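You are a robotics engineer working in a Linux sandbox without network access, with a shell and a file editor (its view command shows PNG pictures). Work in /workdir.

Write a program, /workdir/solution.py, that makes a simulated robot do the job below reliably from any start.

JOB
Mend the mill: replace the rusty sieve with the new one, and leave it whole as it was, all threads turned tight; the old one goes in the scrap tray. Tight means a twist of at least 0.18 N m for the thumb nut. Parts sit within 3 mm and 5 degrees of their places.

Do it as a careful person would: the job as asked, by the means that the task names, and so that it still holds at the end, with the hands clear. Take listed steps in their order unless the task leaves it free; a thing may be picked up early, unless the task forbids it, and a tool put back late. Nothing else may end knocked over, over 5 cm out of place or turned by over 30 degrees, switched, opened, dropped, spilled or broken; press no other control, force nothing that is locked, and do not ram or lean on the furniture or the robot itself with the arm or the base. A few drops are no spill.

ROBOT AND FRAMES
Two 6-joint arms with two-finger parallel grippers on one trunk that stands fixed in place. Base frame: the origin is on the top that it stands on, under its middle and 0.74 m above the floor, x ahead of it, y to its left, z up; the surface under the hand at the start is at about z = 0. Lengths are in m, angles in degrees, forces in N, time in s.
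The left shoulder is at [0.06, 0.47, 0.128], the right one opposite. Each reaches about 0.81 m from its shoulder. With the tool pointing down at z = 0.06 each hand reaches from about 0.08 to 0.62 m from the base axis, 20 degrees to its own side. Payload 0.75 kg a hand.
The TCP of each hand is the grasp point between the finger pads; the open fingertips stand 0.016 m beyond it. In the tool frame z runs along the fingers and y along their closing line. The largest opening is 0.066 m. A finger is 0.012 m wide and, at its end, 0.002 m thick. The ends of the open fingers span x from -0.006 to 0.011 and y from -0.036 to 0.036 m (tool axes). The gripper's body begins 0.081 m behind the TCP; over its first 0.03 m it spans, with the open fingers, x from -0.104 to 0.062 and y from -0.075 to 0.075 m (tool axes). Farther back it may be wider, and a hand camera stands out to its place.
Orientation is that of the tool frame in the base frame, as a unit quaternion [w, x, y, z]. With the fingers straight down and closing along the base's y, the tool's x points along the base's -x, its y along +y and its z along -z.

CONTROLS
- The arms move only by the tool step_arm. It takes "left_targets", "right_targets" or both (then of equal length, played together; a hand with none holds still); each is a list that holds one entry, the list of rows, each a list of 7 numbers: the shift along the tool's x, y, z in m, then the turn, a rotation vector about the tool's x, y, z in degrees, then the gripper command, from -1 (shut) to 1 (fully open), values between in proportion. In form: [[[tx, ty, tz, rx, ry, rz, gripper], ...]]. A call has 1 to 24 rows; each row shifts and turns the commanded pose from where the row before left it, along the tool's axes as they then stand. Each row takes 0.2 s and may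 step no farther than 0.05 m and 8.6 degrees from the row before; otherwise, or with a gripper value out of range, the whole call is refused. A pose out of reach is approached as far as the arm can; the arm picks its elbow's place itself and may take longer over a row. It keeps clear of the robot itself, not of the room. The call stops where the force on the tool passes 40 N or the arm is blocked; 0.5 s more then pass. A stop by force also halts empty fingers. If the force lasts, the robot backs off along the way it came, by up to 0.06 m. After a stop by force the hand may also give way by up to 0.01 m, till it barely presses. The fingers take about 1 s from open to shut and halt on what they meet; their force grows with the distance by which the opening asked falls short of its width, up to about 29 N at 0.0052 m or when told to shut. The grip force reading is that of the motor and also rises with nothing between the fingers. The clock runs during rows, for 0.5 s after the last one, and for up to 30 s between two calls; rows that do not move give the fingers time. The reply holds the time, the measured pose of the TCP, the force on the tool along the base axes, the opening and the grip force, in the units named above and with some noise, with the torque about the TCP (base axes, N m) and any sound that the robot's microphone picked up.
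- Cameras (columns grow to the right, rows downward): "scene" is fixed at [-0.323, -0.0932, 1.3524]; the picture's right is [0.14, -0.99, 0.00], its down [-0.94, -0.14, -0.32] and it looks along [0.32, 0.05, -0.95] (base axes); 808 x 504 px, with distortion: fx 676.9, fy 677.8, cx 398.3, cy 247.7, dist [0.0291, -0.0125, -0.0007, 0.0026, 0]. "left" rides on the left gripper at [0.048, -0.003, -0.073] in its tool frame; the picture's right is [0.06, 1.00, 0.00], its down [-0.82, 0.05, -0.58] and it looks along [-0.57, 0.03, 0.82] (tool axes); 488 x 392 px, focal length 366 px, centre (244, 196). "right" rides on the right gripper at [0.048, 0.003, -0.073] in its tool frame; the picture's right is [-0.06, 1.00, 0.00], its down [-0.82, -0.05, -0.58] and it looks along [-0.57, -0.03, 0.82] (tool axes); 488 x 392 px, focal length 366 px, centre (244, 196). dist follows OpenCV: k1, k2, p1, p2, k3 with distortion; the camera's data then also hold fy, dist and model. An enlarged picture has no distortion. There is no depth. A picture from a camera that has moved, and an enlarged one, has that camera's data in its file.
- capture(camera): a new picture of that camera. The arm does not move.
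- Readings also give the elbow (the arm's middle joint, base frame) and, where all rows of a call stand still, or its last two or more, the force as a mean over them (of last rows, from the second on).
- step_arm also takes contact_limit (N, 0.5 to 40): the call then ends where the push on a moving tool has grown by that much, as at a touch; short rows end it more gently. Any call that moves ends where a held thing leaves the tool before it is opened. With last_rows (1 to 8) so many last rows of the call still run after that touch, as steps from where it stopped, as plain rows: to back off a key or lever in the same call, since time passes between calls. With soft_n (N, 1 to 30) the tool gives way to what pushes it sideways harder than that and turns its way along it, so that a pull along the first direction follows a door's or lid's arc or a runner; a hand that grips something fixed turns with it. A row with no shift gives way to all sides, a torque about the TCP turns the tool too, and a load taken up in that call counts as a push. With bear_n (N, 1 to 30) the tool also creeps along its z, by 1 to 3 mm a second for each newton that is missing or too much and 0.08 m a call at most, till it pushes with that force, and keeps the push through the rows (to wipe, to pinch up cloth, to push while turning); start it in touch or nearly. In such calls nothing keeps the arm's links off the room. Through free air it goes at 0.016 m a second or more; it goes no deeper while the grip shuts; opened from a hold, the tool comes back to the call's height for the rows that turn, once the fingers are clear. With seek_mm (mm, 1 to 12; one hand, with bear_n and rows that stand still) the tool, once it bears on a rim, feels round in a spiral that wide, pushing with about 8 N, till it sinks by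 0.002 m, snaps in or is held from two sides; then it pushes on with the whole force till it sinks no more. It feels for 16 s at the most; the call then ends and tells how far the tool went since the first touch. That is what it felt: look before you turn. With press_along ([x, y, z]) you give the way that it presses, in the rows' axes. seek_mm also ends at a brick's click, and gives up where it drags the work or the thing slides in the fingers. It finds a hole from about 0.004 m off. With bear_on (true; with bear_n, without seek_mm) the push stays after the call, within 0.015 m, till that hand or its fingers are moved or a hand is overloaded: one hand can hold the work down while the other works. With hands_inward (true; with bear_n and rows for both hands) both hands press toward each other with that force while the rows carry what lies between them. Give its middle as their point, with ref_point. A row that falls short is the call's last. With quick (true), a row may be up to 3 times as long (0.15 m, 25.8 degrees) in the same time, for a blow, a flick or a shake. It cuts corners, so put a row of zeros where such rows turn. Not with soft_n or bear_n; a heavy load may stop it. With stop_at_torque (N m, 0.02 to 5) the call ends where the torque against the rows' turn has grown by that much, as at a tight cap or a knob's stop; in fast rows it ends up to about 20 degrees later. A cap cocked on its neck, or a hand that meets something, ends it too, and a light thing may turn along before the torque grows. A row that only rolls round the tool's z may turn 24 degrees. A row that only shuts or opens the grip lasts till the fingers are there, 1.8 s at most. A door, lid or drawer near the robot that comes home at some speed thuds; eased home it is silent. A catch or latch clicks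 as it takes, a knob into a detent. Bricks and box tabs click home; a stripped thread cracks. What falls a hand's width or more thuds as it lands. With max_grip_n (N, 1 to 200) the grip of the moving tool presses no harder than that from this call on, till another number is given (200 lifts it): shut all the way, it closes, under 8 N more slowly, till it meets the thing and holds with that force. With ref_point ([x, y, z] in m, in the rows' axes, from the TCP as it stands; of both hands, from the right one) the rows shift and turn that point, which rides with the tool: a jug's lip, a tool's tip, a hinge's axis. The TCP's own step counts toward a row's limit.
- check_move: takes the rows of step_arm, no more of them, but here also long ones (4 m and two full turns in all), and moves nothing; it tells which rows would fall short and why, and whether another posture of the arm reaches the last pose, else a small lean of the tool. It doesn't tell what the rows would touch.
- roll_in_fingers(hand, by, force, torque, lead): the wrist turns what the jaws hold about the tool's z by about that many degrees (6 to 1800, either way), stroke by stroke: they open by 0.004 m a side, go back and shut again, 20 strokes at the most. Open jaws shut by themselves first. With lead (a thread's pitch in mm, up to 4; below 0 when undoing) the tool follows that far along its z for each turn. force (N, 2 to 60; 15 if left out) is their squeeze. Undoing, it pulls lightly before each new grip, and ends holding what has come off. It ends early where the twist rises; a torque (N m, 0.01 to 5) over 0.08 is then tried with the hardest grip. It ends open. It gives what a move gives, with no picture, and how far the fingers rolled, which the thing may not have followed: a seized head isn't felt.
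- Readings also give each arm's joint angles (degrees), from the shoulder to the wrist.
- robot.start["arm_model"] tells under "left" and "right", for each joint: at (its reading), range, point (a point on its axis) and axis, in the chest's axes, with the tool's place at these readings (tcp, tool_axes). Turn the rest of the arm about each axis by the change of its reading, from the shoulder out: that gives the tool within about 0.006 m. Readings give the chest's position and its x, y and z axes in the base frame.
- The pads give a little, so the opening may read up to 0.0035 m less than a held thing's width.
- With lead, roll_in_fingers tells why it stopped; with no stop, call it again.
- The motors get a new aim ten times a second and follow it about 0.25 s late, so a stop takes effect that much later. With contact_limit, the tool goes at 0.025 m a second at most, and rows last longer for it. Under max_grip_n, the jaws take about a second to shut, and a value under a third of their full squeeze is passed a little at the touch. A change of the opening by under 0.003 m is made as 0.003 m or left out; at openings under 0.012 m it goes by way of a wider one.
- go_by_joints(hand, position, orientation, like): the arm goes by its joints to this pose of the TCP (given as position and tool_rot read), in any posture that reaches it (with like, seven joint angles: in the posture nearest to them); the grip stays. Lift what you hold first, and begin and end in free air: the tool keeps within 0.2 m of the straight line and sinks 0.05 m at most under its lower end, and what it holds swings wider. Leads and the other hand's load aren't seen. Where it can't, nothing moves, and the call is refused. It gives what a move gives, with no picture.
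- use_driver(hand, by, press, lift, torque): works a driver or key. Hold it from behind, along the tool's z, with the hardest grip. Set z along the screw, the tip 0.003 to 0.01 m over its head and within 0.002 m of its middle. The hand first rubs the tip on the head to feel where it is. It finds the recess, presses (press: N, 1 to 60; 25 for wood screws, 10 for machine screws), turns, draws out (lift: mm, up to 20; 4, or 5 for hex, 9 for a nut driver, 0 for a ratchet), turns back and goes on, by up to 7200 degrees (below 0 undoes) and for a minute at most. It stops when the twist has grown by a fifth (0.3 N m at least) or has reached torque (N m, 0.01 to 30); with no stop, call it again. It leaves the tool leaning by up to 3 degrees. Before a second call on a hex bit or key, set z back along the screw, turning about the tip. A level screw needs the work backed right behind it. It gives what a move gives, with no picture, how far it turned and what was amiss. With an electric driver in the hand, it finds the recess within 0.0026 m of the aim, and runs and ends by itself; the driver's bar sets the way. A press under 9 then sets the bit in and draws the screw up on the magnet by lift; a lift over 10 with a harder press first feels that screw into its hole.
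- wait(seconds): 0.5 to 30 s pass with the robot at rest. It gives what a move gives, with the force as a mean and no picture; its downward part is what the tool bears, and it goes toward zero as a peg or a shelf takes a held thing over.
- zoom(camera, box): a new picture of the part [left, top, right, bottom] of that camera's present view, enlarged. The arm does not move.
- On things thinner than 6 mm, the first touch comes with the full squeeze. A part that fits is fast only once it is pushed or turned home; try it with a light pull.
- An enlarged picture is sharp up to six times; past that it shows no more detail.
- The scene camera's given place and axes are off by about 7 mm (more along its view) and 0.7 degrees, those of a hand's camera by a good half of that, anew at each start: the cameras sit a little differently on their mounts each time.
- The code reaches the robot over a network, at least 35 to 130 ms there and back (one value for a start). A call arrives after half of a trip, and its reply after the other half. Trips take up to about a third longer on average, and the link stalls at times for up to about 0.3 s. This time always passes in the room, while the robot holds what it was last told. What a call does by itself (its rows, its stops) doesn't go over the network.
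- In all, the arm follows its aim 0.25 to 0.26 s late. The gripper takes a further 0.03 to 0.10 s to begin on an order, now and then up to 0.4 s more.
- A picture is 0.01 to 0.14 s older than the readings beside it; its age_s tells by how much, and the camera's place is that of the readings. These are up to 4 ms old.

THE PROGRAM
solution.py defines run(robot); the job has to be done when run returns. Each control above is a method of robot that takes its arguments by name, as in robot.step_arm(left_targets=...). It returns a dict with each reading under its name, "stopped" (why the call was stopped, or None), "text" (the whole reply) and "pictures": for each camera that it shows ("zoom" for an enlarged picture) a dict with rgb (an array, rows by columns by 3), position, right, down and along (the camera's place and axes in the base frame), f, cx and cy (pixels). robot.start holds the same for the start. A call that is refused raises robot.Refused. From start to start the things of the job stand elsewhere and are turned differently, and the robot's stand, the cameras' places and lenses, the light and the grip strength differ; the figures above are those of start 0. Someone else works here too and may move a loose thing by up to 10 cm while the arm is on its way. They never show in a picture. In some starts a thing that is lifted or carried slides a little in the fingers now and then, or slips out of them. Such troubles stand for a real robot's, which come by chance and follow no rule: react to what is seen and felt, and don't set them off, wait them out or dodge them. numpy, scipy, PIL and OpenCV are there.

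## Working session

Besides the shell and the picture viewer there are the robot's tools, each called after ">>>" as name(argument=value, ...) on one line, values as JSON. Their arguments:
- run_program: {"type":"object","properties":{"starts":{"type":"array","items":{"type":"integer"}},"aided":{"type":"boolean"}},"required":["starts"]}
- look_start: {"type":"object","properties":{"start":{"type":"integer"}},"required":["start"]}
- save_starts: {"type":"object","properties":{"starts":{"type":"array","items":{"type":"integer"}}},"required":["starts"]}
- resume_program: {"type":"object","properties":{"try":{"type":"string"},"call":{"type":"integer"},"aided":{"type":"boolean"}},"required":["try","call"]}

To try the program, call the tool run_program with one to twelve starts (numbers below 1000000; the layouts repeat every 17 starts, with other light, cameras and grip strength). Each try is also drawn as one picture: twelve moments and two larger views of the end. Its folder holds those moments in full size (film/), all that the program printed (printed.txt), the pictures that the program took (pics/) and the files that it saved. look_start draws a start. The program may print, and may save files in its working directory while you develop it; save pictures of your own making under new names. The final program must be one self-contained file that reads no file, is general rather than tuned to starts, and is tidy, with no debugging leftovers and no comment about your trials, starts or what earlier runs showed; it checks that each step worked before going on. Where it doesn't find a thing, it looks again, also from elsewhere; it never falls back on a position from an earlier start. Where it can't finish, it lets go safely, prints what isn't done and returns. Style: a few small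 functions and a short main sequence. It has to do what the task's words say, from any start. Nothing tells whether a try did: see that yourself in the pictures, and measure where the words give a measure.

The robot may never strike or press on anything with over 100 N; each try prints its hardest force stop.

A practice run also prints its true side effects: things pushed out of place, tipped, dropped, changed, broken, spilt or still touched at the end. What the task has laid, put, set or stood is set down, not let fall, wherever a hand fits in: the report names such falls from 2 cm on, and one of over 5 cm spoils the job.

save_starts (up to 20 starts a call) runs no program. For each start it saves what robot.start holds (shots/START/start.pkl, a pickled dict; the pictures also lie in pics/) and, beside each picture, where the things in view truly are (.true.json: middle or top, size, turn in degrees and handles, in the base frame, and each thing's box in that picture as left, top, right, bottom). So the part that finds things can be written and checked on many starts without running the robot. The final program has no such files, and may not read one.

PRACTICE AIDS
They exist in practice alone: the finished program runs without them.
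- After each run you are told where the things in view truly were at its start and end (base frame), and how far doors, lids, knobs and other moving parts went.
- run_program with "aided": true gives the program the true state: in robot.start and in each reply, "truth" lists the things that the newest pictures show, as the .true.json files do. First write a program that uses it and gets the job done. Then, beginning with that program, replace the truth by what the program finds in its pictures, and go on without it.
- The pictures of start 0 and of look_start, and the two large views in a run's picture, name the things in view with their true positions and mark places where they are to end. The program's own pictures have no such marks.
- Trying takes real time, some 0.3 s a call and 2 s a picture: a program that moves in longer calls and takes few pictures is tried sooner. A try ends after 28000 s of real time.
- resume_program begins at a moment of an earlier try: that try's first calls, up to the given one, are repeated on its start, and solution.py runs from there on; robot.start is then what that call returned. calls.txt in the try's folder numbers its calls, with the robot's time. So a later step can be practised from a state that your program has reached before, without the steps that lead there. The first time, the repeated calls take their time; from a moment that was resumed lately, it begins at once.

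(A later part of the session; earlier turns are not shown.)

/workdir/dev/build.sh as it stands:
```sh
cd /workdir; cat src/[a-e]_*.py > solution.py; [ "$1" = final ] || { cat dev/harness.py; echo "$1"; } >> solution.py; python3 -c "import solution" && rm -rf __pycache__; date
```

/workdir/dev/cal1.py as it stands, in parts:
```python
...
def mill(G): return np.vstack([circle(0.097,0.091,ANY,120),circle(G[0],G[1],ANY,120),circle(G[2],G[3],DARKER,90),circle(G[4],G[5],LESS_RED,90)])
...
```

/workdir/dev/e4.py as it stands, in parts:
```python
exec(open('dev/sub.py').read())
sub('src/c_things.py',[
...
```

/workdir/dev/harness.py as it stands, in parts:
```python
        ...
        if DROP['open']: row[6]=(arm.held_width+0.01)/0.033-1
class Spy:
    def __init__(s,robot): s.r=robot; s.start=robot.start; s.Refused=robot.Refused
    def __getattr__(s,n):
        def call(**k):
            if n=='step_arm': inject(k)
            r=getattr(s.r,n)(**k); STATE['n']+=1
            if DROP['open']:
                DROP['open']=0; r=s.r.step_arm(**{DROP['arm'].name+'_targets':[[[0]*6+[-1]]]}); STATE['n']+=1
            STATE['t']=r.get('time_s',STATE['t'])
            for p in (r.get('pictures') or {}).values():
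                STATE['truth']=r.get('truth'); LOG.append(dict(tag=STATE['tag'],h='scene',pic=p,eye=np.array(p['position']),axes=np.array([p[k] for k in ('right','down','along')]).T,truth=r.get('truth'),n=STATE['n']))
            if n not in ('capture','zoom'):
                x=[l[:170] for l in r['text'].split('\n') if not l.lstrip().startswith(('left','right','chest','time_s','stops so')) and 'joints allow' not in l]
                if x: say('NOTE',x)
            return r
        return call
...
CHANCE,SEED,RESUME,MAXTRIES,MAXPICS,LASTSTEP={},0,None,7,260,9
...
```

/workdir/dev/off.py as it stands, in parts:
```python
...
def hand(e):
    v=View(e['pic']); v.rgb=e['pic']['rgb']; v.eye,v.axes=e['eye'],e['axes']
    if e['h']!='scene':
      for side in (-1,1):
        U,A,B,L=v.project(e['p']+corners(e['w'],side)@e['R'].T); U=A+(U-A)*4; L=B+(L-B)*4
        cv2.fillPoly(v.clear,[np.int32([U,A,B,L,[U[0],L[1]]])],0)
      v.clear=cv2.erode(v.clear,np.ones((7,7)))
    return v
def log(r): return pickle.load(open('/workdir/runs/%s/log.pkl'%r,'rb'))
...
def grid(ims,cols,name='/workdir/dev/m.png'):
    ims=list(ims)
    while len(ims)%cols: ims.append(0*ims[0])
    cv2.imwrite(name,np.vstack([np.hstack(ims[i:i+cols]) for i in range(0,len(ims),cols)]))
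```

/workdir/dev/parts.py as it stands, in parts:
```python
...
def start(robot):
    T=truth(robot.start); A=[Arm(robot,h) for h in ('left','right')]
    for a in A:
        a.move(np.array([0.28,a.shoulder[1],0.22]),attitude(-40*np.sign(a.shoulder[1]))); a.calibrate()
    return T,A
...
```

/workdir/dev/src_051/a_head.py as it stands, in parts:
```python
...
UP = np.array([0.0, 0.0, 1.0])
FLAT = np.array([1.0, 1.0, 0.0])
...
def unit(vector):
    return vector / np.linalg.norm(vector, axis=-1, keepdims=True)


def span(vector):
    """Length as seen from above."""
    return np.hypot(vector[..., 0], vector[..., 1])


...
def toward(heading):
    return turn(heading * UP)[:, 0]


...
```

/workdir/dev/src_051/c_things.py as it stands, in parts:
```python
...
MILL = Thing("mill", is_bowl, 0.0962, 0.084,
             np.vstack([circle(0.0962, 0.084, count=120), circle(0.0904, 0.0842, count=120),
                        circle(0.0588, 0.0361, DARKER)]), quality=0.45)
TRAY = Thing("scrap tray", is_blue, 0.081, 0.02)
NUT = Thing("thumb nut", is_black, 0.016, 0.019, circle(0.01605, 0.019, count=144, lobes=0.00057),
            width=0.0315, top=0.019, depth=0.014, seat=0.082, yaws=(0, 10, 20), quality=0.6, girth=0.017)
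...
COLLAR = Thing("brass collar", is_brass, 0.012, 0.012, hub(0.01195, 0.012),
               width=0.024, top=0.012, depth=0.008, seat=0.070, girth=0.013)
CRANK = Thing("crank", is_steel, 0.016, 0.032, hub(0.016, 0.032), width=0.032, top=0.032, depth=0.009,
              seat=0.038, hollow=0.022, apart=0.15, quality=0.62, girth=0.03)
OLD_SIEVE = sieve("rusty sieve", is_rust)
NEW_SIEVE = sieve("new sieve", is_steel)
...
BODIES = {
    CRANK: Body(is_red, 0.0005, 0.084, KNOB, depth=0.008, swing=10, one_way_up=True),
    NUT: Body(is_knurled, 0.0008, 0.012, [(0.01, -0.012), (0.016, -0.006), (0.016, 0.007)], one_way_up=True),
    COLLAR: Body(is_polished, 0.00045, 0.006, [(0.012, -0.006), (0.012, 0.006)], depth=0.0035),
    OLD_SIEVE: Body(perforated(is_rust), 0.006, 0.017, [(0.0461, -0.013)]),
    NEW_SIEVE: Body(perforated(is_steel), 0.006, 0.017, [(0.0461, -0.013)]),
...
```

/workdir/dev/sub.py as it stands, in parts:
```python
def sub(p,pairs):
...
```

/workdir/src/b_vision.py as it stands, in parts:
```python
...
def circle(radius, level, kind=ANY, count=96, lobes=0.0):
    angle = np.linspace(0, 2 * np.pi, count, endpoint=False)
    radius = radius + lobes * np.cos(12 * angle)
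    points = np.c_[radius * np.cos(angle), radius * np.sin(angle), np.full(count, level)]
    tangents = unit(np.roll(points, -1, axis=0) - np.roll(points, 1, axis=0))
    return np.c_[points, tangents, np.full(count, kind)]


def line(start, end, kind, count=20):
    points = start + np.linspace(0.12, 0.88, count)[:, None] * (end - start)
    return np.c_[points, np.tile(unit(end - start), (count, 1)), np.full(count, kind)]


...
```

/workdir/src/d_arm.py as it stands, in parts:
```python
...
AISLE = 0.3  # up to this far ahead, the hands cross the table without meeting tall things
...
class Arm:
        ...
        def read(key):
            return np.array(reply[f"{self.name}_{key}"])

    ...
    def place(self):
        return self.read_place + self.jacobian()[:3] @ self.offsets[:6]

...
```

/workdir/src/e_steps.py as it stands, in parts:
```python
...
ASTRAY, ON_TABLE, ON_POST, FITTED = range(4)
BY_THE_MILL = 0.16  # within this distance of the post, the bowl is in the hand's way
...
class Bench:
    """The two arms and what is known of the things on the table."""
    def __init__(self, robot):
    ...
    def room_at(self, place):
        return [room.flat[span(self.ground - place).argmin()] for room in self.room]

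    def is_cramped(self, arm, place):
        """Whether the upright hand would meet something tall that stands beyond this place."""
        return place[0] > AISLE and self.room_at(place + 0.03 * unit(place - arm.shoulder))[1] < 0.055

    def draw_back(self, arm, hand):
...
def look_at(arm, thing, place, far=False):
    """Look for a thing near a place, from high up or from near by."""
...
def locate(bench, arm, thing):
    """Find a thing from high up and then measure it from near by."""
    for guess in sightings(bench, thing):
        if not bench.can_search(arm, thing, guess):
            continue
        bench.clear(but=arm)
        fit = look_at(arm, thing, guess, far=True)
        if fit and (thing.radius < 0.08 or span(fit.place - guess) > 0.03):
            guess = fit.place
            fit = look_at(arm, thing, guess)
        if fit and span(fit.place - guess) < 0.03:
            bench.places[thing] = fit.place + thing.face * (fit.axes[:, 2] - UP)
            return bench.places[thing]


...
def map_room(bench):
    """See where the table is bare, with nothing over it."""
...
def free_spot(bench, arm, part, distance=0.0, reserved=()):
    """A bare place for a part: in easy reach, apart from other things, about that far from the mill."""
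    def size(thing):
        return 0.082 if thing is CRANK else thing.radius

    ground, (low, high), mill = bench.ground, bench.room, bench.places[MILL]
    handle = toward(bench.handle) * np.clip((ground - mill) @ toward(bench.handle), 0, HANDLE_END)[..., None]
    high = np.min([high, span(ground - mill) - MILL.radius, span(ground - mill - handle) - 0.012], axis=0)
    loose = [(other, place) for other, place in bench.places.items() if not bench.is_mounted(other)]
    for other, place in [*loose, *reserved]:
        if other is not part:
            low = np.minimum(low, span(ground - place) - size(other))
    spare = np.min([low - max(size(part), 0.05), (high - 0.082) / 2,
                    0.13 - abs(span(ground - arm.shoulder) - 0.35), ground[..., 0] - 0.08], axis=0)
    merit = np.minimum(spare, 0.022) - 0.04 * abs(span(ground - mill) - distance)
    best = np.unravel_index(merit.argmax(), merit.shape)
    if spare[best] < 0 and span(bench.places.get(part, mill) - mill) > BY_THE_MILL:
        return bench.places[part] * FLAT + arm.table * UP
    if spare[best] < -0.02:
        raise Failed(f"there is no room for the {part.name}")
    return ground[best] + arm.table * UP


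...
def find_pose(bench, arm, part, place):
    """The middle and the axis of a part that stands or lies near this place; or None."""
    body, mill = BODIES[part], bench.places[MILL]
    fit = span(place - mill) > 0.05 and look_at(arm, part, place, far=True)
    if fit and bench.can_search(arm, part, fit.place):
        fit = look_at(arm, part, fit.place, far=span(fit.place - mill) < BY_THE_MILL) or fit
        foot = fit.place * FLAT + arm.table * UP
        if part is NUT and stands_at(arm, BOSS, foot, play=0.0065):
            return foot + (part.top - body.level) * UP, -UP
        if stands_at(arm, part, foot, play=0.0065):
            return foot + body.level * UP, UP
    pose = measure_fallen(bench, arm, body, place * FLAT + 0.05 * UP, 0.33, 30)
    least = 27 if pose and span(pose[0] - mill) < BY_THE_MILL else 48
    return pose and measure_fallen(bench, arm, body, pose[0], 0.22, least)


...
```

```bash
cd /workdir; cat dev/room.py; echo ------; cat dev/t9.py; sed -n 360,450p runs/052_start135/printed.txt | grep -v "< sink\|< rise\|find_in mill\|locate left mill\|> stands_at\|> measure\|> free\|mill_stands\|fit_thing mill" | cut -c 1-170 | head -60
```

```text
exec(open('/workdir/dev/off.py').read())
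exec(open('/workdir/src/d_arm.py').read()); exec(open('/workdir/src/e_steps.py').read())
import types
ims=[]
for r in ['046_start%d'%k for k in range(85,91)]+['047_start%d'%k for k in (91,93,94,95,96,97,98,99,100,101)]:
    L=log(r); b=Bench.__new__(Bench); b.outlooks=lambda:[hand(e) for e in L if e['tag'].startswith('map_room')]
    T={t['name']:t for e in L[:8] for t in e['truth']}
    b.places={k:np.array(T[n]['centre'])*FLAT for k,n in ((MILL,'rusty sieve'),(NEW_SIEVE,'new sieve'),(TRAY,'scrap tray')) if n in T}
    b.states={p:ON_TABLE if p is NEW_SIEVE else ON_POST for p in BODIES}; b.handle=T['food mill bowl']['yaw']+205; mill=b.places[MILL]
    map_room(b); arm=types.SimpleNamespace(shoulder=np.array([.06,.47*np.sign(mill[1]),0]),table=0)
    lo,hi=b.room; g=b.ground
    im=np.uint8(np.dstack([(lo>0)*120,(hi>0)*120,(hi>0.11)*120])); o=[]
    cell=lambda q:tuple(map(int,np.unravel_index(span(g-q).argmin(),lo.shape)))
    cv2.line(im,cell(mill)[::-1],cell(mill+.21*toward(b.handle))[::-1],(0,0,255),3); cv2.circle(im,cell(mill)[::-1],19,(0,0,255),1)
    for part in (CRANK,COLLAR,NUT):
        try: q=free_spot(b,arm,part)
        except Failed as e: o.append(str(e)); continue
        b.places[part]=q; b.states[part]=ON_TABLE; c=cell(q); a=q-mill
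        h=span(a-toward(b.handle)*np.clip(a@toward(b.handle),0,.21))
        o.append('%3.0f,%4.0f lo%3.0f hi%3.0f h%3.0f m%3.0f o%3.0f s%3.0f'%(*q[:2]*1e3,lo[c]*1e3,hi[c]*1e3,h*1e3,span(a)*1e3,min(span(q-p) for k,p in b.places.items() if k is not part)*1e3,span(q-arm.shoulder)*1e3))
        cv2.circle(im,c[::-1],int((.082 if part is CRANK else part.radius)/.005),(255,255,255),1)
    print(r[9:],' | '.join(o)); ims.append(cv2.resize(im.transpose(1,0,2)[::-1,::-1],(390,240)))
grid(ims,4)
------
exec(open('/workdir/dev/off.py').read())
exec(open('/workdir/src/d_arm.py').read()); exec(open('/workdir/src/e_steps.py').read())
import time,types
for r in ['047_start92','047_start91','047_start93','047_start94','046_start86']:
  L=log(r)
  for i in (0,1):
    e=L[i]; v=View(e['pic']); v.eye,v.axes=e['eye'],e['axes']
    a=types.SimpleNamespace(width=e['w'],place=e['p'],axes=e['R'],camera=np.zeros(3),look=lambda masked:v)
    t=time.time(); ok=Arm.find_camera(a); print(r,ok,a.camera*1e3,'%.2f'%(time.time()-t))
  print([l for l in open('/workdir/runs/%s/printed.txt'%r) if 'find_camera' in l][:2])
for r in ['047_start96','047_start95','047_start99']:
  L=log(r); b=Bench.__new__(Bench); b.outlooks=lambda:[hand(e) for e in L if e['tag'].startswith('map_room')]
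  map_room(b); arm=types.SimpleNamespace(shoulder=np.array([.06,.47,0]))
  for x in np.arange(0.5,0.29,-0.02): print('%.2f'%x,''.join('#' if b.is_cramped(arm,np.array([x,y,0])) else '.' for y in np.arange(0.62,-0.1,-0.01)))
 722.4 #686 . . < fit_thing brass collar [290.3 389.3  -2.8] = Fit([290.3 389.1  -3.3] tilt 0.1 q 0.94 seen 1.00) pic 127 true [290 386   0] yaw -29.0 tilt 0
 731.2 #695 . > slip_on left -70
 733.0 #696 . . INJECTED DROP brass collar 0.110
 737.3 #698 . . FAILED the brass collar slipped from the fingers
Mishap: the brass collar slipped from the fingers.
 737.3 #698 ATTEMPT 3 2
 737.3 #698 > back_off 
 741.8 #700 > retrieve brass collar
 747.2 #705 . . < fit_thing brass collar [226.7  12.4  68.9] = Fit([226.3  15.1  68.8] tilt 0.0 q 0.32 seen 1.00) pic 129 true [293 -16   0] yaw 30.0 tilt 0
 747.2 #705 . < stands_at left brass collar [226.7  12.4  68.9] = False
 750.6 #707 . < find_in brass collar -0.001012 = None pic 130 true [293 -16   0] yaw 30.0 tilt 0
 762.0 #716 .   pics 131 .. {'centre': [0.293, -0.016, 0.006], 'yaw': 30.0, 'tilt': 0}
 774.2 #727 .   pics 135 .. {'centre': [0.293, -0.016, 0.006], 'yaw': 30.0, 'tilt': 0}
 779.4 #730 . < find_in brass collar 0 = Fit([289.  -21.1   0.8] tilt 0.9 q 0.54 seen 0.92) pic 139 true [293 -16   0] yaw 30.0 tilt 0
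 783.9 #733 . < find_in brass collar -0.001012 = None pic 140 true [293 -16   0] yaw 30.0 tilt 0
 790.7 #743 .   pics 141 .. {'centre': [0.293, -0.016, 0.006], 'yaw': 30.0, 'tilt': 0}
 797.0 #747 . < find_in brass collar -0.001012 = Fit([557.4 497.5  -0.7] tilt 0.0 q 0.41 seen 1.00) pic 145 true [293 -16   0] yaw 30.0 tilt 0
 806.4 #755 .   pics 146 .. {'centre': [0.293, -0.016, 0.006], 'yaw': 30.0, 'tilt': 0}
 810.5 #757 . < find_in brass collar 0 = Fit([293.5 -15.6   0.8] tilt 1.1 q 0.62 seen 1.00) pic 150 true [293 -16   0] yaw 30.0 tilt 0
 810.5 #758 . < find_in brass collar 0 = Fit([293.1 -15.4   0.9] tilt 0.7 q 0.57 seen 1.00) pic 151 true [293 -16   0] yaw 30.0 tilt 0
 810.5 #759 . < find_in brass collar 0 = Fit([294.1 -20.9  -1. ] tilt 0.2 q 0.57 seen 1.00) pic 152 true [293 -16   0] yaw 30.0 tilt 0
 816.9 #763 . < find_in brass collar 0 = None pic 153 true [293 -16   0] yaw 30.0 tilt 0
 818.7 #765 . < find_in brass collar 0 = None pic 154 true [293 -16   0] yaw 30.0 tilt 0
 820.6 #767 . < find_in brass collar 0 = None pic 155 true [293 -16   0] yaw 30.0 tilt 0
 822.4 #769 . < find_in brass collar 0 = None pic 156 true [293 -16   0] yaw 30.0 tilt 0
 824.2 #771 . < find_in brass collar 0 = None pic 157 true [293 -16   0] yaw 30.0 tilt 0
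 825.9 #773 . < find_in brass collar 0 = None pic 158 true [293 -16   0] yaw 30.0 tilt 0
 827.8 #775 . < find_in brass collar 0 = None pic 159 true [293 -16   0] yaw 30.0 tilt 0
 835.4 #780 . < find_in brass collar 0 = None pic 160 true [293 -16   0] yaw 30.0 tilt 0
 837.2 #782 . < find_in brass collar 0 = None pic 161 true [293 -16   0] yaw 30.0 tilt 0
 839.0 #784 . < find_in brass collar 0 = None pic 162 true [293 -16   0] yaw 30.0 tilt 0
 840.9 #786 . < find_in brass collar 0 = None pic 163 true [293 -16   0] yaw 30.0 tilt 0
 842.7 #788 . < find_in brass collar 0 = None pic 164 true [293 -16   0] yaw 30.0 tilt 0
 844.5 #790 . < find_in brass collar 0 = Fit([602.2 473.8   0. ] tilt 0.0 q 0.46 seen 0.64) pic 165 true [293 -16   0] yaw 30.0 tilt 0
 846.3 #792 . < find_in brass collar 0 = None pic 166 true [293 -16   0] yaw 30.0 tilt 0
 846.3 #792 . > take_apart 
 846.3 #792 . . < free_spot left crank = [225. 260.  -1.]
 846.3 #792 . . > pick left crank
 851.6 #795 . . . > knob_bearing left [225.1  12.9  37.3]
 852.5 #797 . . . < knob_bearing left [225.1  12.9  37.3] = -100.9
 856.2 #801 . . . < fit_thing crank [225.1  12.9  37.3] = Fit([226.   11.9  36.6] tilt 0.2 q 0.83 seen 1.00) pic 169 true [221  -5  38] yaw -103.0 tilt 1
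 871.6 #816 . . > set_down left [225. 260.  -1.] 0
 890.8 #835 . . . < fit_thing crank [225. 260.  -1.] = Fit([225.2 257.8  -2. ] tilt 0.2 q 0.85 seen 1.00) pic 171 true [230 242   0] yaw -62.0 tilt 0
 890.8 #835 . . < stands_at left crank [225. 260.  -1.] = True
 890.8 #835 > retrieve brass collar
 895.3 #840 . . < fit_thing brass collar [226.5  13.8  69.1] = Fit([230.3  13.2  69.4] tilt 0.0 q 0.49 seen 1.00) pic 173 true [293 -16   0] yaw 30.0 tilt 0
 895.3 #840 . < stands_at left brass collar [226.5  13.8  69.1] = False
 898.6 #842 . < find_in brass collar -0.001012 = None pic 174 true [293 -16   0] yaw 30.0 tilt 0
 910.1 #851 .   pics 175 .. {'centre': [0.293, -0.016, 0.006], 'yaw': 30.0, 'tilt': 0}
 922.1 #862 .   pics 179 .. {'centre': [0.293, -0.016, 0.006], 'yaw': 30.0, 'tilt': 0}
 927.3 #865 . < find_in brass collar 0 = Fit([289.3 -19.6   0. ] tilt 1.1 q 0.52 seen 0.99) pic 183 true [293 -16   0] yaw 30.0 tilt 0
 931.8 #868 . < find_in brass collar -0.001012 = None pic 184 true [293 -16   0] yaw 30.0 tilt 0
 938.8 #878 .   pics 185 .. {'centre': [0.293, -0.016, 0.006], 'yaw': 30.0, 'tilt': 0}
 945.2 #882 . < find_in brass collar -0.001012 = Fit([544.3 578.8  -1.1] tilt 0.0 q 0.50 seen 0.39) pic 189 true [293 -16   0] yaw 30.0 tilt 0
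 949.4 #885 . NOTE ['stopped in row 1 (left hand): the force on the tool passed its limit at 44 N (the readings are from after the stop); the commanded pose is now the me
 949.4 #885 . FAILED the left arm met something
Mishap: the left arm met something.
 949.4 #885 ATTEMPT 3 2
 949.4 #885 > back_off 
 956.0 #890 > retrieve brass collar
```

```bash
cd /workdir; cat > dev/room2.py <<'E'
exec(open('/workdir/dev/off.py').read())
exec(open('/workdir/src/d_arm.py').read()); exec(open('/workdir/src/e_steps.py').read())
import types,sys
ims=[]
for r in sys.argv[1:]:
    L=log(r); b=Bench.__new__(Bench); b.outlooks=lambda:[hand(e) for e in L if e['tag'].startswith('map_room')]
    T={t['name']:t for e in L[:8] for t in e['truth']}
    b.places={k:np.array(T[n]['centre'])*FLAT for k,n in ((MILL,'rusty sieve'),(NEW_SIEVE,'new sieve'),(TRAY,'scrap tray')) if n in T}
    b.states={p:ON_TABLE if p is NEW_SIEVE else ON_POST for p in BODIES}; b.handle=T['food mill bowl']['yaw']+205; mill=b.places[MILL]
    map_room(b); mk=lambda y:types.SimpleNamespace(shoulder=np.array([.06,.47*np.sign(y),0]),table=0)
    arm,car=mk(mill[1]),mk(b.places[TRAY][1])
    lo,hi=b.room; g=b.ground
    im=np.uint8(np.dstack([(lo>0)*120,(hi>0)*120,(hi>0.085)*120])); o=[]
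    cell=lambda q:tuple(map(int,np.unravel_index(span(g-q).argmin(),lo.shape)))
    cv2.line(im,cell(mill)[::-1],cell(mill+.21*toward(b.handle))[::-1],(0,0,255),3); cv2.circle(im,cell(mill)[::-1],19,(0,0,255),1)
    for part in (CRANK,COLLAR,NUT,OLD_SIEVE):
        a=car if part is OLD_SIEVE else arm
        try: q=free_spot(b,a,part,0.35*(part is OLD_SIEVE))
        except Failed as e: o.append(str(e)); continue
        b.places[part]=q; b.states[part]=ON_TABLE; c=cell(q)
        o.append('%3.0f,%4.0f lo%3.0f hi%3.0f %s'%(*q[:2]*1e3,lo[c]*1e3,hi[c]*1e3,'CRAMPED' if b.is_cramped(a,q) else ''))
        cv2.circle(im,c[::-1],int((.082 if part is CRANK else part.radius)/.005),(255,255,255),1)
    print(r[9:],' | '.join(o)); ims.append(cv2.resize(im.transpose(1,0,2)[::-1,::-1],(520,320)))
grid(ims,3)
E
python3 dev/room2.py 052_start135 052_start144 052_start137 051_start133 052_start140 052_start141
```

```text
135 225, 250 lo170 hi128  | 310, 390 lo130 hi126  | 325, 475 lo135 hi125  | 385,-375 lo 79 hi150 
144 295,-405 lo105 hi155  | 430,-365 lo 95 hi101  | 430,-455 lo130 hi105  | 390,-315 lo 53 hi 61 CRAMPED
137 190,-280 lo131 hi102  |  80,-210 lo119 hi 77  | 270,-390 lo119 hi 85  | 275, 300 lo 80 hi115 
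133 405,-285 lo108 hi126  | 370,-440 lo 74 hi165  | 305,-495 lo 97 hi150  | 410,-520 lo125 hi125 
140 335, 255 lo109 hi145  | 340, 410 lo158 hi128  | 335, 495 lo145 hi120  | 340,-405 lo122 hi128 
141 280, 265 lo134 hi127  | 300, 420 lo135 hi165  | 410, 340 lo150 hi119  | 295,-350 lo 80 hi135 
```

View /workdir/dev/m.png

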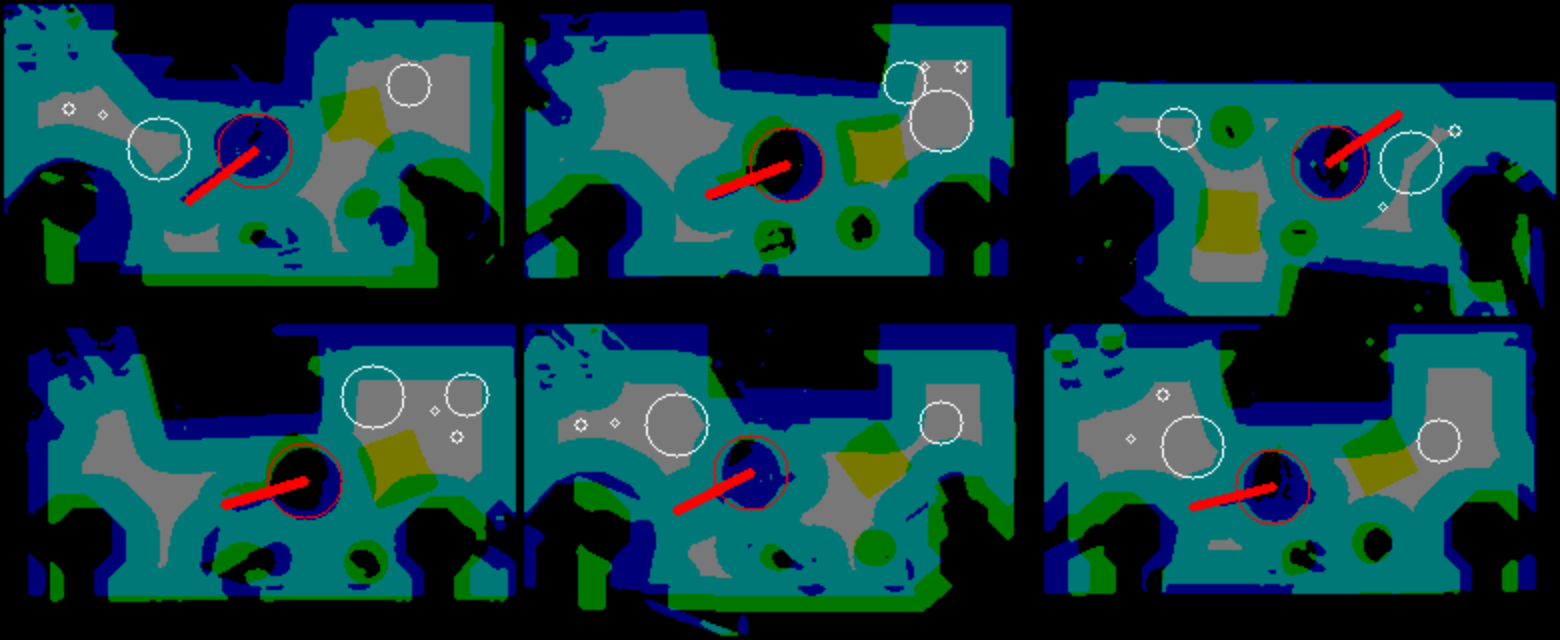

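```bash
cd /workdir; cat > /tmp/e.py <<'E'
exec(open('dev/sub.py').read())
sub('src/e_steps.py',[
('''        return place[0] > AISLE and self.room_at(place + 0.03 * unit(place - arm.shoulder))[1] < 0.055
''','''        beyond = place + 0.03 * unit(place - arm.shoulder)
        return bool(self.room) and place[0] > AISLE and self.room_at(beyond)[1] < 0.055
'''),
('''            fit = look_at(arm, thing, guess)
''','''            fit = look_at(arm, thing, guess, far=bench.is_cramped(arm, guess))
'''),
('''    merit = np.minimum(spare, 0.022)''','''    spare[(ground[..., 0] > AISLE - 0.005) & (bench.room[1] < 0.09)] = -1
    merit = np.minimum(spare, 0.022)'''),
('''    if spare[best] < 0 and span(bench.places.get(part, mill) - mill) > BY_THE_MILL:
        return bench.places[part] * FLAT + arm.table * UP
''','''    home = bench.places.get(TRAY if part is OLD_SIEVE and arm is bench.carrier else part, mill)
    if spare[best] < 0 and span(home - mill) > BY_THE_MILL and not bench.is_cramped(arm, home):
        return home * FLAT + arm.table * UP
'''),
('''        fit = look_at(arm, part, fit.place, far=span(fit.place - mill) < BY_THE_MILL) or fit
        foot = fit.place * FLAT + arm.table * UP
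''','''        is_hemmed_in = span(fit.place - mill) < BY_THE_MILL or bench.is_cramped(arm, fit.place)
        second = look_at(arm, part, fit.place, far=is_hemmed_in) or fit
        foot = (second if span(second.place - fit.place) < 0.02 else fit).place * FLAT + arm.table * UP
'''),
])
sub('dev/harness.py',[
('''    def __init__(s,robot): s.r=robot; s.start=robot.start; s.Refused=robot.Refused
''','''    def __init__(s,robot):
        s.r=robot; s.start=robot.start; s.Refused=robot.Refused
        if DEGRADE:
            g=np.random.default_rng(SEED+int(abs(robot.start['left_position'][1])*1e4))
            for c in ('scene','left','right'): DEG[c]=DEGRADE[g.integers(len(DEGRADE))]; degrade(c,s.start['pictures'][c])
            DEG['zoom']=DEG['scene']; print('DEGRADE',DEG['scene'],DEG['left'],DEG['right'])
'''),
('''            for p in (r.get('pictures') or {}).values():
''','''            for c,p in (r.get('pictures') or {}).items():
                if DEGRADE: degrade(c,p)
'''),
('class Spy:','''DEG={}; DEGRADE=[]
def degrade(c,p):
    d=DEG[c]; im=p['rgb'].astype(np.float32); y,r=d.get('y',0),d.get('r',0)
    if d.get('blur'): im=cv2.GaussianBlur(im,(0,0),d['blur'])
    im=(im+12)*d.get('g',1)*np.exp(np.array([r,0,-y])-(r-y)/3)-12+np.random.normal(0,d.get('n',0),im.shape)
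    p['rgb']=np.uint8(np.clip(np.round(im),0,255))
class Spy:''')])
E
python3 /tmp/e.py; python3 dev/room2.py 052_start{135,136,137,138,140,141,142,143,144,145,146} 051_start{130,131,132,133,134} 050_start{120,122} 049_start{103,110} 051_start127
sh dev/build.sh "SEED=1; DEGRADE=[dict(g=0.3,n=1.0),dict(g=0.4,n=1.0),dict(g=1.35),dict(y=-0.13,r=0.1),dict(y=0.12,r=-0.1),dict(blur=1.0),dict(n=6)]"; awk 'length>110' src/*.py
```

```text
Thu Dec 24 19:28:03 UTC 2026Traceback (most recent call last):
  File "/workdir/dev/room2.py", line 18, in <module>
    try: q=free_spot(b,a,part,0.35*(part is OLD_SIEVE))
           ~~~~~~~~~^^^^^^^^^^^^^^^^^^^^^^^^^^^^^^^^^^^
  File "<string>", line 233, in free_spot
AttributeError: 'Bench' object has no attribute 'carrier'
```

```bash
cd /workdir; diff dev/src_051/e_steps.py src/e_steps.py | grep '^>' ; sed -i 's/arm,car=mk(mill\[1\]),mk(b.places\[TRAY\]\[1\])/arm,car=mk(mill[1]),mk(b.places[TRAY][1]); b.carrier=car/' dev/room2.py; python3 dev/room2.py 052_start{135,136,137,138,140,141,142,143,144,145,146} 051_start{130,131,132,133,134} 050_start{120,122} 049_start{103,110} 051_start127; tail -1 solution.py
```

```text
>         beyond = place + 0.03 * unit(place - arm.shoulder)
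>         return bool(self.room) and place[0] > AISLE and self.room_at(beyond)[1] < 0.055
>         wide = self.robot.start["pictures"]["scene"]
>         pixels = np.clip(View(wide).project(points), 0, wide["rgb"].shape[1::-1]).astype(int)
>         view = View(self.robot.zoom(camera="scene", box=box)["pictures"]["zoom"], table_tone(wide))
>             fit = look_at(arm, thing, guess, far=bench.is_cramped(arm, guess))
>     spare[(ground[..., 0] > AISLE - 0.005) & (bench.room[1] < 0.09)] = -1
>     home = bench.places.get(TRAY if part is OLD_SIEVE and arm is bench.carrier else part, mill)
>     if spare[best] < 0 and span(home - mill) > BY_THE_MILL and not bench.is_cramped(arm, home):
>         return home * FLAT + arm.table * UP
>         is_hemmed_in = span(fit.place - mill) < BY_THE_MILL or bench.is_cramped(arm, fit.place)
>         second = look_at(arm, part, fit.place, far=is_hemmed_in) or fit
>         foot = (second if span(second.place - fit.place) < 0.02 else fit).place * FLAT + arm.table * UP
135 225, 250 lo170 hi128  | 310, 390 lo130 hi126  | 325, 475 lo135 hi125  | 385,-375 lo 79 hi150 
136 250, 290 lo161 hi126  | 340, 415 lo179 hi132  | 305, 495 lo140 hi137  | 370,-285 lo 81 hi127 
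137 190,-280 lo131 hi102  |  80,-210 lo119 hi 77  | 270,-390 lo119 hi 85  | 275, 300 lo 80 hi115 
138 270, 345 lo137 hi126  | 305, 495 lo130 hi141  | 415, 375 lo110 hi113  | 345,-375 lo 79 hi180 
140 335, 255 lo109 hi145  | 340, 410 lo158 hi128  | 335, 495 lo145 hi120  | 340,-405 lo122 hi128 
141 280, 265 lo134 hi127  | 300, 420 lo135 hi165  | 410, 340 lo150 hi119  | 295,-350 lo 80 hi135 
142 285, 370 lo132 hi126  | 345, 515 lo125 hi124  |  80, 195 lo133 hi 86  | 375,-265 lo 80 hi128 
143 260, 280 lo112 hi127  | 335, 415 lo185 hi127  | 400, 365 lo130 hi115  | 365,-335 lo 85 hi126 
144 295,-405 lo105 hi155  | 430,-365 lo 95 hi101  | 430,-455 lo130 hi105  | 217,-237 lo  0 hi132 
145 325, 455 lo111 hi127  | 240, 300 lo 91 hi112  | 190, 265 lo 86 hi 85  | 380,-280 lo 82 hi130 
146 265, 240 lo152 hi132  | 400, 315 lo171 hi130  | 300, 390 lo144 hi165  | 285,-375 lo 95 hi126 
130 210, 280 lo140 hi124  | 345, 355 lo132 hi129  | 300, 430 lo140 hi138  | 405,-305 lo 80 hi129 
131 205, 270 lo147 hi115  | 305, 490 lo119 hi130  | 375, 475 lo 90 hi 94  | 270,-345 lo 80 hi144 
132 230, 300 lo140 hi123  | 305, 455 lo137 hi126  | 290, 530 lo110 hi110  | 390,-245 lo 80 hi135 
133 405,-285 lo108 hi126  | 370,-440 lo 74 hi165  | 305,-495 lo 97 hi150  | 410,-520 lo125 hi125 
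134 255, 285 lo165 hi133  | 410, 310 lo130 hi130  | 370, 390 lo203 hi128  | 360,-360 lo 81 hi131 
120 305,-370 lo100 hi106  |  85,-230 lo134 hi 95  | 195,-260 lo126 hi 85  | 290, 335 lo110 hi118 
122 250, 260 lo159 hi130  | 375, 350 lo124 hi127  | 305, 405 lo156 hi149  | 280,-330 lo 79 hi129 
103 275,-370 lo120 hi110  | 175,-270 lo138 hi 96  |  90,-245 lo131 hi 98  | 275, 330 lo110 hi119 
110 305,-405 lo105 hi127  | 455,-420 lo135 hi119  | 420,-475 lo110 hi 95  | 217,-237 lo  0 hi115 
127 305,-400 lo106 hi142  | 450,-445 lo133 hi120  | 440,-380 lo115 hi 95  | 217,-237 lo  0 hi114 
SEED=1; DEGRADE=[dict(g=0.3,n=1.0),dict(g=0.4,n=1.0),dict(g=1.35),dict(y=-0.13,r=0.1),dict(y=0.12,r=-0.1),dict(blur=1.0),dict(n=6)]
```

>>> run_program(starts=[147,148,149,150,151,152,153,154,155,156,157,158], aided=true)

```text
start 147: the program ran to its end; ended at 935 s after 785 calls; force stops 0; side effects: none; picture: runs/053_start147/film.png
truly, at the start (base frame, m): food mill bowl middle [0.17, 0.072, 0.046], turned -91.0 degrees; new sieve middle [0.073, -0.208, 0.012], turned -76.0 degrees; paddle crank middle [0.164, 0.01, 0.088], turned -111.0 degrees; thumb nut middle [0.171, 0.022, 0.091], turned -91.0 degrees; rusty sieve middle [0.171, 0.022, 0.048], turned -91.0 degrees; scrap top [0.241, -0.252, 0.004], turned -87.0 degrees; food mill leaflet middle [0.454, 0.032, 0.133], turned -85.0 degrees; scrap tray middle [0.241, -0.252, 0.011], turned -87.0 degrees
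truly, at the end (base frame, m): food mill bowl middle [0.172, 0.064, 0.046], turned -90.0 degrees; new sieve middle [0.172, 0.015, 0.048], turned -82.0 degrees; paddle crank middle [0.166, 0.002, 0.088], turned -110.0 degrees; brass collar middle [0.173, 0.015, 0.076], turned -97.0 degrees; thumb nut middle [0.173, 0.015, 0.091], turned 30.0 degrees; rusty sieve middle [0.24, -0.249, 0.016], turned -108.0 degrees; scrap top [0.241, -0.252, 0.004], turned -87.0 degrees; canning jar middle [0.51, 0.58, 0.059], turned -101.0 degrees; canning jar middle [0.54, 0.47, 0.059], turned -76.0 degrees; scrap tray middle [0.241, -0.252, 0.011], turned -87.0 degrees

start 148: the program ran to its end; ended at 1188 s after 1058 calls; force stops 0; side effects: none; picture: runs/053_start148/film.png
truly, at the start (base frame, m): food mill bowl middle [0.159, 0.111, 0.046], turned -90.0 degrees; new sieve middle [0.116, -0.245, 0.012], turned -119.0 degrees; paddle crank middle [0.153, 0.049, 0.088], turned -110.0 degrees; brass collar middle [0.16, 0.062, 0.076], turned -90.0 degrees; thumb nut middle [0.16, 0.062, 0.091], turned -90.0 degrees; rusty sieve middle [0.16, 0.062, 0.048], turned -90.0 degrees; scrap top [0.326, -0.193, 0.004], turned -96.0 degrees; food mill leaflet middle [0.453, 0.179, 0.133], turned -87.0 degrees; scrap tray middle [0.326, -0.193, 0.011], turned -96.0 degrees; canning jar middle [0.54, 0.47, 0.059], turned -76.0 degrees
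truly, at the end (base frame, m): food mill bowl middle [0.164, 0.099, 0.046], turned -90.0 degrees; new sieve middle [0.165, 0.05, 0.048], turned -102.0 degrees; paddle crank middle [0.158, 0.038, 0.088], turned -111.0 degrees; brass collar middle [0.165, 0.05, 0.076], turned -99.0 degrees; thumb nut middle [0.165, 0.05, 0.091], turned 39.0 degrees; rusty sieve middle [0.328, -0.192, 0.016], turned -121.0 degrees; scrap top [0.326, -0.193, 0.004], turned -96.0 degrees; canning jar middle [0.51, 0.58, 0.059], turned -101.0 degrees; canning jar middle [0.54, 0.47, 0.059], turned -76.0 degrees; scrap tray middle [0.326, -0.193, 0.011], turned -96.0 degrees; food mill leaflet middle [0.453, 0.179, 0.133], turned -87.0 degrees

start 149: the program ran to its end; ended at 1033 s after 957 calls; force stops 0; side effects: none; picture: runs/053_start149/film.png
truly, at the start (base frame, m): food mill bowl middle [0.216, 0.112, 0.046], turned -80.0 degrees; new sieve middle [0.044, -0.167, 0.012], turned -105.0 degrees; paddle crank middle [0.222, 0.05, 0.088], turned -100.0 degrees; thumb nut middle [0.226, 0.064, 0.091], turned -80.0 degrees; rusty sieve middle [0.226, 0.064, 0.048], turned -80.0 degrees; scrap top [0.227, -0.261, 0.004], turned -92.0 degrees; food mill leaflet middle [0.486, 0.159, 0.133], turned -92.0 degrees; scrap tray middle [0.227, -0.261, 0.011], turned -92.0 degrees; canning jar middle [0.54, 0.47, 0.059], turned -76.0 degrees
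truly, at the end (base frame, m): food mill bowl middle [0.225, 0.109, 0.046], turned -77.0 degrees; new sieve middle [0.237, 0.061, 0.048], turned -84.0 degrees; paddle crank middle [0.234, 0.047, 0.088], turned -96.0 degrees; brass collar middle [0.237, 0.061, 0.076], turned -86.0 degrees; thumb nut middle [0.237, 0.061, 0.091], turned 59.0 degrees; rusty sieve middle [0.229, -0.26, 0.016], turned -106.0 degrees; scrap top [0.227, -0.261, 0.004], turned -92.0 degrees; canning jar middle [0.51, 0.58, 0.059], turned -101.0 degrees; scrap tray middle [0.227, -0.261, 0.011], turned -92.0 degrees; canning jar middle [0.54, 0.47, 0.059], turned -76.0 degrees; food mill leaflet middle [0.486, 0.159, 0.133], turned -92.0 degrees

start 150: the program ran to its end; ended at 873 s after 809 calls; force stops 0; side effects: none; picture: runs/053_start150/film.png
truly, at the start (base frame, m): food mill bowl middle [0.201, -0.067, 0.046], turned -99.0 degrees; new sieve middle [-0.006, -0.271, 0.012], turned -89.0 degrees; paddle crank middle [0.186, -0.127, 0.088], turned -119.0 degrees; thumb nut middle [0.195, -0.116, 0.091], turned -99.0 degrees; rusty sieve middle [0.195, -0.116, 0.048], turned -99.0 degrees; scrap top [0.225, -0.345, 0.004], turned -70.0 degrees; canning jar middle [0.51, 0.48, 0.059], turned -101.0 degrees; canning jar middle [0.54, 0.37, 0.059], turned -76.0 degrees; scrap tray middle [0.225, -0.345, 0.011], turned -70.0 degrees
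truly, at the end (base frame, m): food mill bowl middle [0.202, -0.067, 0.046], turned -98.0 degrees; new sieve middle [0.195, -0.116, 0.048], turned -110.0 degrees; paddle crank middle [0.188, -0.127, 0.088], turned -118.0 degrees; brass collar middle [0.196, -0.116, 0.076], turned -90.0 degrees; thumb nut middle [0.196, -0.116, 0.091], turned -139.0 degrees; rusty sieve middle [0.226, -0.343, 0.016], turned -118.0 degrees; scrap top [0.225, -0.345, 0.004], turned -70.0 degrees; scrap tray middle [0.225, -0.345, 0.011], turned -70.0 degrees; canning jar middle [0.51, 0.48, 0.059], turned -101.0 degrees; canning jar middle [0.54, 0.37, 0.059], turned -76.0 degrees

start 151: the program ran to its end; ended at 1029 s after 945 calls; force stops 0; side effects: none; picture: runs/053_start151/film.png
truly, at the start (base frame, m): food mill bowl middle [0.214, 0.11, 0.046], turned -71.0 degrees; new sieve middle [0.027, -0.187, 0.012], turned -108.0 degrees; paddle crank middle [0.229, 0.05, 0.088], turned -91.0 degrees; thumb nut middle [0.231, 0.064, 0.091], turned -71.0 degrees; rusty sieve middle [0.231, 0.064, 0.048], turned -71.0 degrees; scrap top [0.237, -0.225, 0.004], turned -97.0 degrees; food mill leaflet middle [0.49, -0.03, 0.133], turned -87.0 degrees; scrap tray middle [0.237, -0.225, 0.011], turned -97.0 degrees
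truly, at the end (base frame, m): food mill bowl middle [0.217, 0.11, 0.046], turned -67.0 degrees; new sieve middle [0.237, 0.066, 0.048], turned -84.0 degrees; paddle crank middle [0.236, 0.052, 0.088], turned -89.0 degrees; brass collar middle [0.237, 0.066, 0.076], turned -20.0 degrees; thumb nut middle [0.237, 0.065, 0.091], turned 54.0 degrees; rusty sieve middle [0.237, -0.226, 0.016], turned -85.0 degrees; scrap top [0.237, -0.225, 0.004], turned -97.0 degrees; canning jar middle [0.54, 0.47, 0.059], turned -76.0 degrees; scrap tray middle [0.237, -0.225, 0.011], turned -97.0 degrees

start 152: the program ran to its end; ended at 907 s after 852 calls; force stops 0; side effects: none; picture: runs/053_start152/film.png
truly, at the start (base frame, m): food mill bowl middle [0.21, 0.06, 0.046], turned -77.0 degrees; new sieve middle [0.072, -0.261, 0.012], turned -103.0 degrees; paddle crank middle [0.219, -0.002, 0.088], turned -97.0 degrees; thumb nut middle [0.222, 0.012, 0.091], turned -77.0 degrees; rusty sieve middle [0.222, 0.012, 0.048], turned -77.0 degrees; scrap top [0.283, -0.248, 0.004], turned -77.0 degrees; food mill leaflet middle [0.49, 0.147, 0.133], turned -93.0 degrees; scrap tray middle [0.283, -0.248, 0.011], turned -77.0 degrees
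truly, at the end (base frame, m): food mill bowl middle [0.213, 0.061, 0.046], turned -74.0 degrees; new sieve middle [0.228, 0.015, 0.048], turned -128.0 degrees; paddle crank middle [0.225, 0.001, 0.088], turned -94.0 degrees; brass collar middle [0.228, 0.015, 0.076], turned -74.0 degrees; thumb nut middle [0.228, 0.014, 0.091], turned -144.0 degrees; rusty sieve middle [0.281, -0.246, 0.016], turned -102.0 degrees; scrap top [0.283, -0.248, 0.004], turned -77.0 degrees; canning jar middle [0.51, 0.58, 0.059], turned -101.0 degrees; scrap tray middle [0.283, -0.248, 0.011], turned -77.0 degrees; canning jar middle [0.54, 0.47, 0.059], turned -76.0 degrees; food mill leaflet middle [0.49, 0.147, 0.133], turned -93.0 degrees

start 153: the program ran to its end; ended at 878 s after 801 calls; force stops 0; side effects: none; picture: runs/053_start153/film.png
truly, at the start (base frame, m): food mill bowl middle [0.192, 0.122, 0.046], turned -80.0 degrees; new sieve middle [0.018, -0.193, 0.012], turned -113.0 degrees; paddle crank middle [0.198, 0.06, 0.088], turned -100.0 degrees; thumb nut middle [0.202, 0.073, 0.091], turned -80.0 degrees; rusty sieve middle [0.202, 0.073, 0.048], turned -80.0 degrees; scrap top [0.203, -0.269, 0.004], turned -87.0 degrees; food mill leaflet middle [0.493, 0.034, 0.133], turned -88.0 degrees; scrap tray middle [0.203, -0.269, 0.011], turned -87.0 degrees; canning jar middle [0.54, 0.47, 0.059], turned -76.0 degrees
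truly, at the end (base frame, m): food mill bowl middle [0.193, 0.111, 0.046], turned -76.0 degrees; new sieve middle [0.206, 0.063, 0.048], turned -84.0 degrees; paddle crank middle [0.202, 0.05, 0.088], turned -98.0 degrees; brass collar middle [0.206, 0.064, 0.076], turned -80.0 degrees; thumb nut middle [0.206, 0.064, 0.091], turned 53.0 degrees; rusty sieve middle [0.204, -0.27, 0.016], turned -103.0 degrees; scrap top [0.203, -0.269, 0.004], turned -87.0 degrees; canning jar middle [0.54, 0.47, 0.059], turned -76.0 degrees; scrap tray middle [0.203, -0.269, 0.011], turned -87.0 degrees

start 154: the program ran to its end; ended at 814 s after 744 calls; force stops 0; side effects: none; picture: runs/053_start154/film.png
truly, at the start (base frame, m): food mill bowl middle [0.2, -0.124, 0.046], turned 99.0 degrees; new sieve middle [0.277, 0.17, 0.012], turned 75.0 degrees; paddle crank middle [0.197, -0.062, 0.088], turned 79.0 degrees; thumb nut middle [0.192, -0.076, 0.091], turned 99.0 degrees; rusty sieve middle [0.192, -0.076, 0.048], turned 99.0 degrees; scrap top [0.043, 0.176, 0.004], turned 86.0 degrees; scrap tray middle [0.043, 0.176, 0.011], turned 86.0 degrees
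truly, at the end (base frame, m): food mill bowl middle [0.199, -0.121, 0.046], turned 99.0 degrees; new sieve middle [0.191, -0.073, 0.048], turned 53.0 degrees; paddle crank middle [0.196, -0.059, 0.088], turned 78.0 degrees; brass collar middle [0.191, -0.072, 0.076], turned 91.0 degrees; thumb nut middle [0.191, -0.072, 0.091], turned -122.0 degrees; rusty sieve middle [0.041, 0.175, 0.016], turned 118.0 degrees; scrap top [0.043, 0.176, 0.004], turned 85.0 degrees; scrap tray middle [0.043, 0.176, 0.011], turned 85.0 degrees

start 155: the program ran to its end; ended at 1007 s after 920 calls; force stops 0; side effects: none; picture: runs/053_start155/film.png
truly, at the start (base frame, m): food mill bowl middle [0.207, 0.104, 0.046], turned -104.0 degrees; new sieve middle [0.045, -0.201, 0.012], turned -122.0 degrees; paddle crank middle [0.186, 0.046, 0.088], turned -124.0 degrees; thumb nut middle [0.195, 0.056, 0.091], turned -104.0 degrees; rusty sieve middle [0.195, 0.056, 0.048], turned -104.0 degrees; scrap top [0.243, -0.245, 0.004], turned -73.0 degrees; food mill leaflet middle [0.464, 0.045, 0.133], turned -93.0 degrees; scrap tray middle [0.243, -0.245, 0.011], turned -73.0 degrees
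truly, at the end (base frame, m): food mill bowl middle [0.198, 0.084, 0.046], turned -99.0 degrees; new sieve middle [0.191, 0.035, 0.048], turned -116.0 degrees; paddle crank middle [0.182, 0.024, 0.088], turned -119.0 degrees; brass collar middle [0.191, 0.036, 0.076], turned -97.0 degrees; thumb nut middle [0.191, 0.035, 0.091], turned 123.0 degrees; rusty sieve middle [0.244, -0.246, 0.016], turned -121.0 degrees; scrap top [0.243, -0.245, 0.004], turned -73.0 degrees; canning jar middle [0.54, 0.47, 0.059], turned -76.0 degrees; canning jar middle [0.51, 0.58, 0.059], turned -101.0 degrees; scrap tray middle [0.243, -0.245, 0.011], turned -73.0 degrees

start 156: the program ran to its end; ended at 919 s after 825 calls; force stops 0; side effects: none; picture: runs/053_start156/film.png
truly, at the start (base frame, m): food mill bowl middle [0.192, 0.084, 0.046], turned -93.0 degrees; new sieve middle [0.009, -0.202, 0.012], turned -96.0 degrees; paddle crank middle [0.184, 0.023, 0.088], turned -113.0 degrees; thumb nut middle [0.191, 0.035, 0.091], turned -93.0 degrees; rusty sieve middle [0.191, 0.035, 0.048], turned -93.0 degrees; scrap top [0.209, -0.186, 0.004], turned -79.0 degrees; food mill leaflet middle [0.469, 0.018, 0.133], turned -100.0 degrees; scrap tray middle [0.209, -0.186, 0.011], turned -79.0 degrees
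truly, at the end (base frame, m): food mill bowl middle [0.194, 0.078, 0.046], turned -95.0 degrees; new sieve middle [0.191, 0.028, 0.048], turned -83.0 degrees; paddle crank middle [0.183, 0.017, 0.088], turned -116.0 degrees; brass collar middle [0.19, 0.029, 0.076], turned -98.0 degrees; thumb nut middle [0.191, 0.029, 0.091], turned 125.0 degrees; rusty sieve middle [0.211, -0.184, 0.016], turned -107.0 degrees; scrap top [0.209, -0.186, 0.004], turned -79.0 degrees; canning jar middle [0.54, 0.47, 0.059], turned -76.0 degrees; scrap tray middle [0.209, -0.186, 0.011], turned -79.0 degrees

start 157: the program ran to its end; ended at 1000 s after 874 calls; force stops 0; side effects: none; picture: runs/053_start157/film.png
truly, at the start (base frame, m): food mill bowl middle [0.21, 0.118, 0.046], turned -88.0 degrees; new sieve middle [0.021, -0.238, 0.012], turned -76.0 degrees; paddle crank middle [0.207, 0.056, 0.088], turned -108.0 degrees; thumb nut middle [0.213, 0.069, 0.091], turned -88.0 degrees; rusty sieve middle [0.213, 0.069, 0.048], turned -88.0 degrees; scrap top [0.234, -0.237, 0.004], turned -54.0 degrees; scrap tray middle [0.234, -0.237, 0.011], turned -54.0 degrees; food mill leaflet middle [0.494, -0.037, 0.133], turned -91.0 degrees
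truly, at the end (base frame, m): food mill bowl middle [0.208, 0.119, 0.046], turned -88.0 degrees; new sieve middle [0.211, 0.07, 0.048], turned -84.0 degrees; paddle crank middle [0.204, 0.057, 0.088], turned -109.0 degrees; brass collar middle [0.211, 0.069, 0.076], turned -94.0 degrees; thumb nut middle [0.211, 0.069, 0.091], turned -2.0 degrees; rusty sieve middle [0.235, -0.234, 0.016], turned -103.0 degrees; scrap top [0.234, -0.237, 0.004], turned -54.0 degrees; scrap tray middle [0.234, -0.237, 0.011], turned -54.0 degrees

start 158: the program ran to its end; ended at 838 s after 757 calls; force stops 0; side effects: none; picture: runs/053_start158/film.png
truly, at the start (base frame, m): food mill bowl middle [0.19, 0.113, 0.046], turned -100.0 degrees; new sieve middle [0.034, -0.176, 0.012], turned -125.0 degrees; paddle crank middle [0.174, 0.053, 0.088], turned -120.0 degrees; thumb nut middle [0.182, 0.064, 0.091], turned -100.0 degrees; rusty sieve middle [0.182, 0.064, 0.048], turned -100.0 degrees; scrap top [0.241, -0.196, 0.004], turned -63.0 degrees; food mill leaflet middle [0.473, -0.012, 0.133], turned -89.0 degrees; scrap tray middle [0.241, -0.196, 0.011], turned -63.0 degrees; canning jar middle [0.54, 0.47, 0.059], turned -76.0 degrees
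truly, at the end (base frame, m): food mill bowl middle [0.195, 0.101, 0.046], turned -100.0 degrees; new sieve middle [0.188, 0.053, 0.048], turned -103.0 degrees; paddle crank middle [0.179, 0.041, 0.088], turned -120.0 degrees; brass collar middle [0.188, 0.053, 0.076], turned -100.0 degrees; thumb nut middle [0.188, 0.052, 0.091], turned -79.0 degrees; rusty sieve middle [0.241, -0.196, 0.016], turned -116.0 degrees; scrap top [0.241, -0.196, 0.004], turned -63.0 degrees; canning jar middle [0.51, 0.58, 0.059], turned -101.0 degrees; canning jar middle [0.54, 0.47, 0.059], turned -76.0 degrees; scrap tray middle [0.241, -0.196, 0.011], turned -63.0 degrees
```

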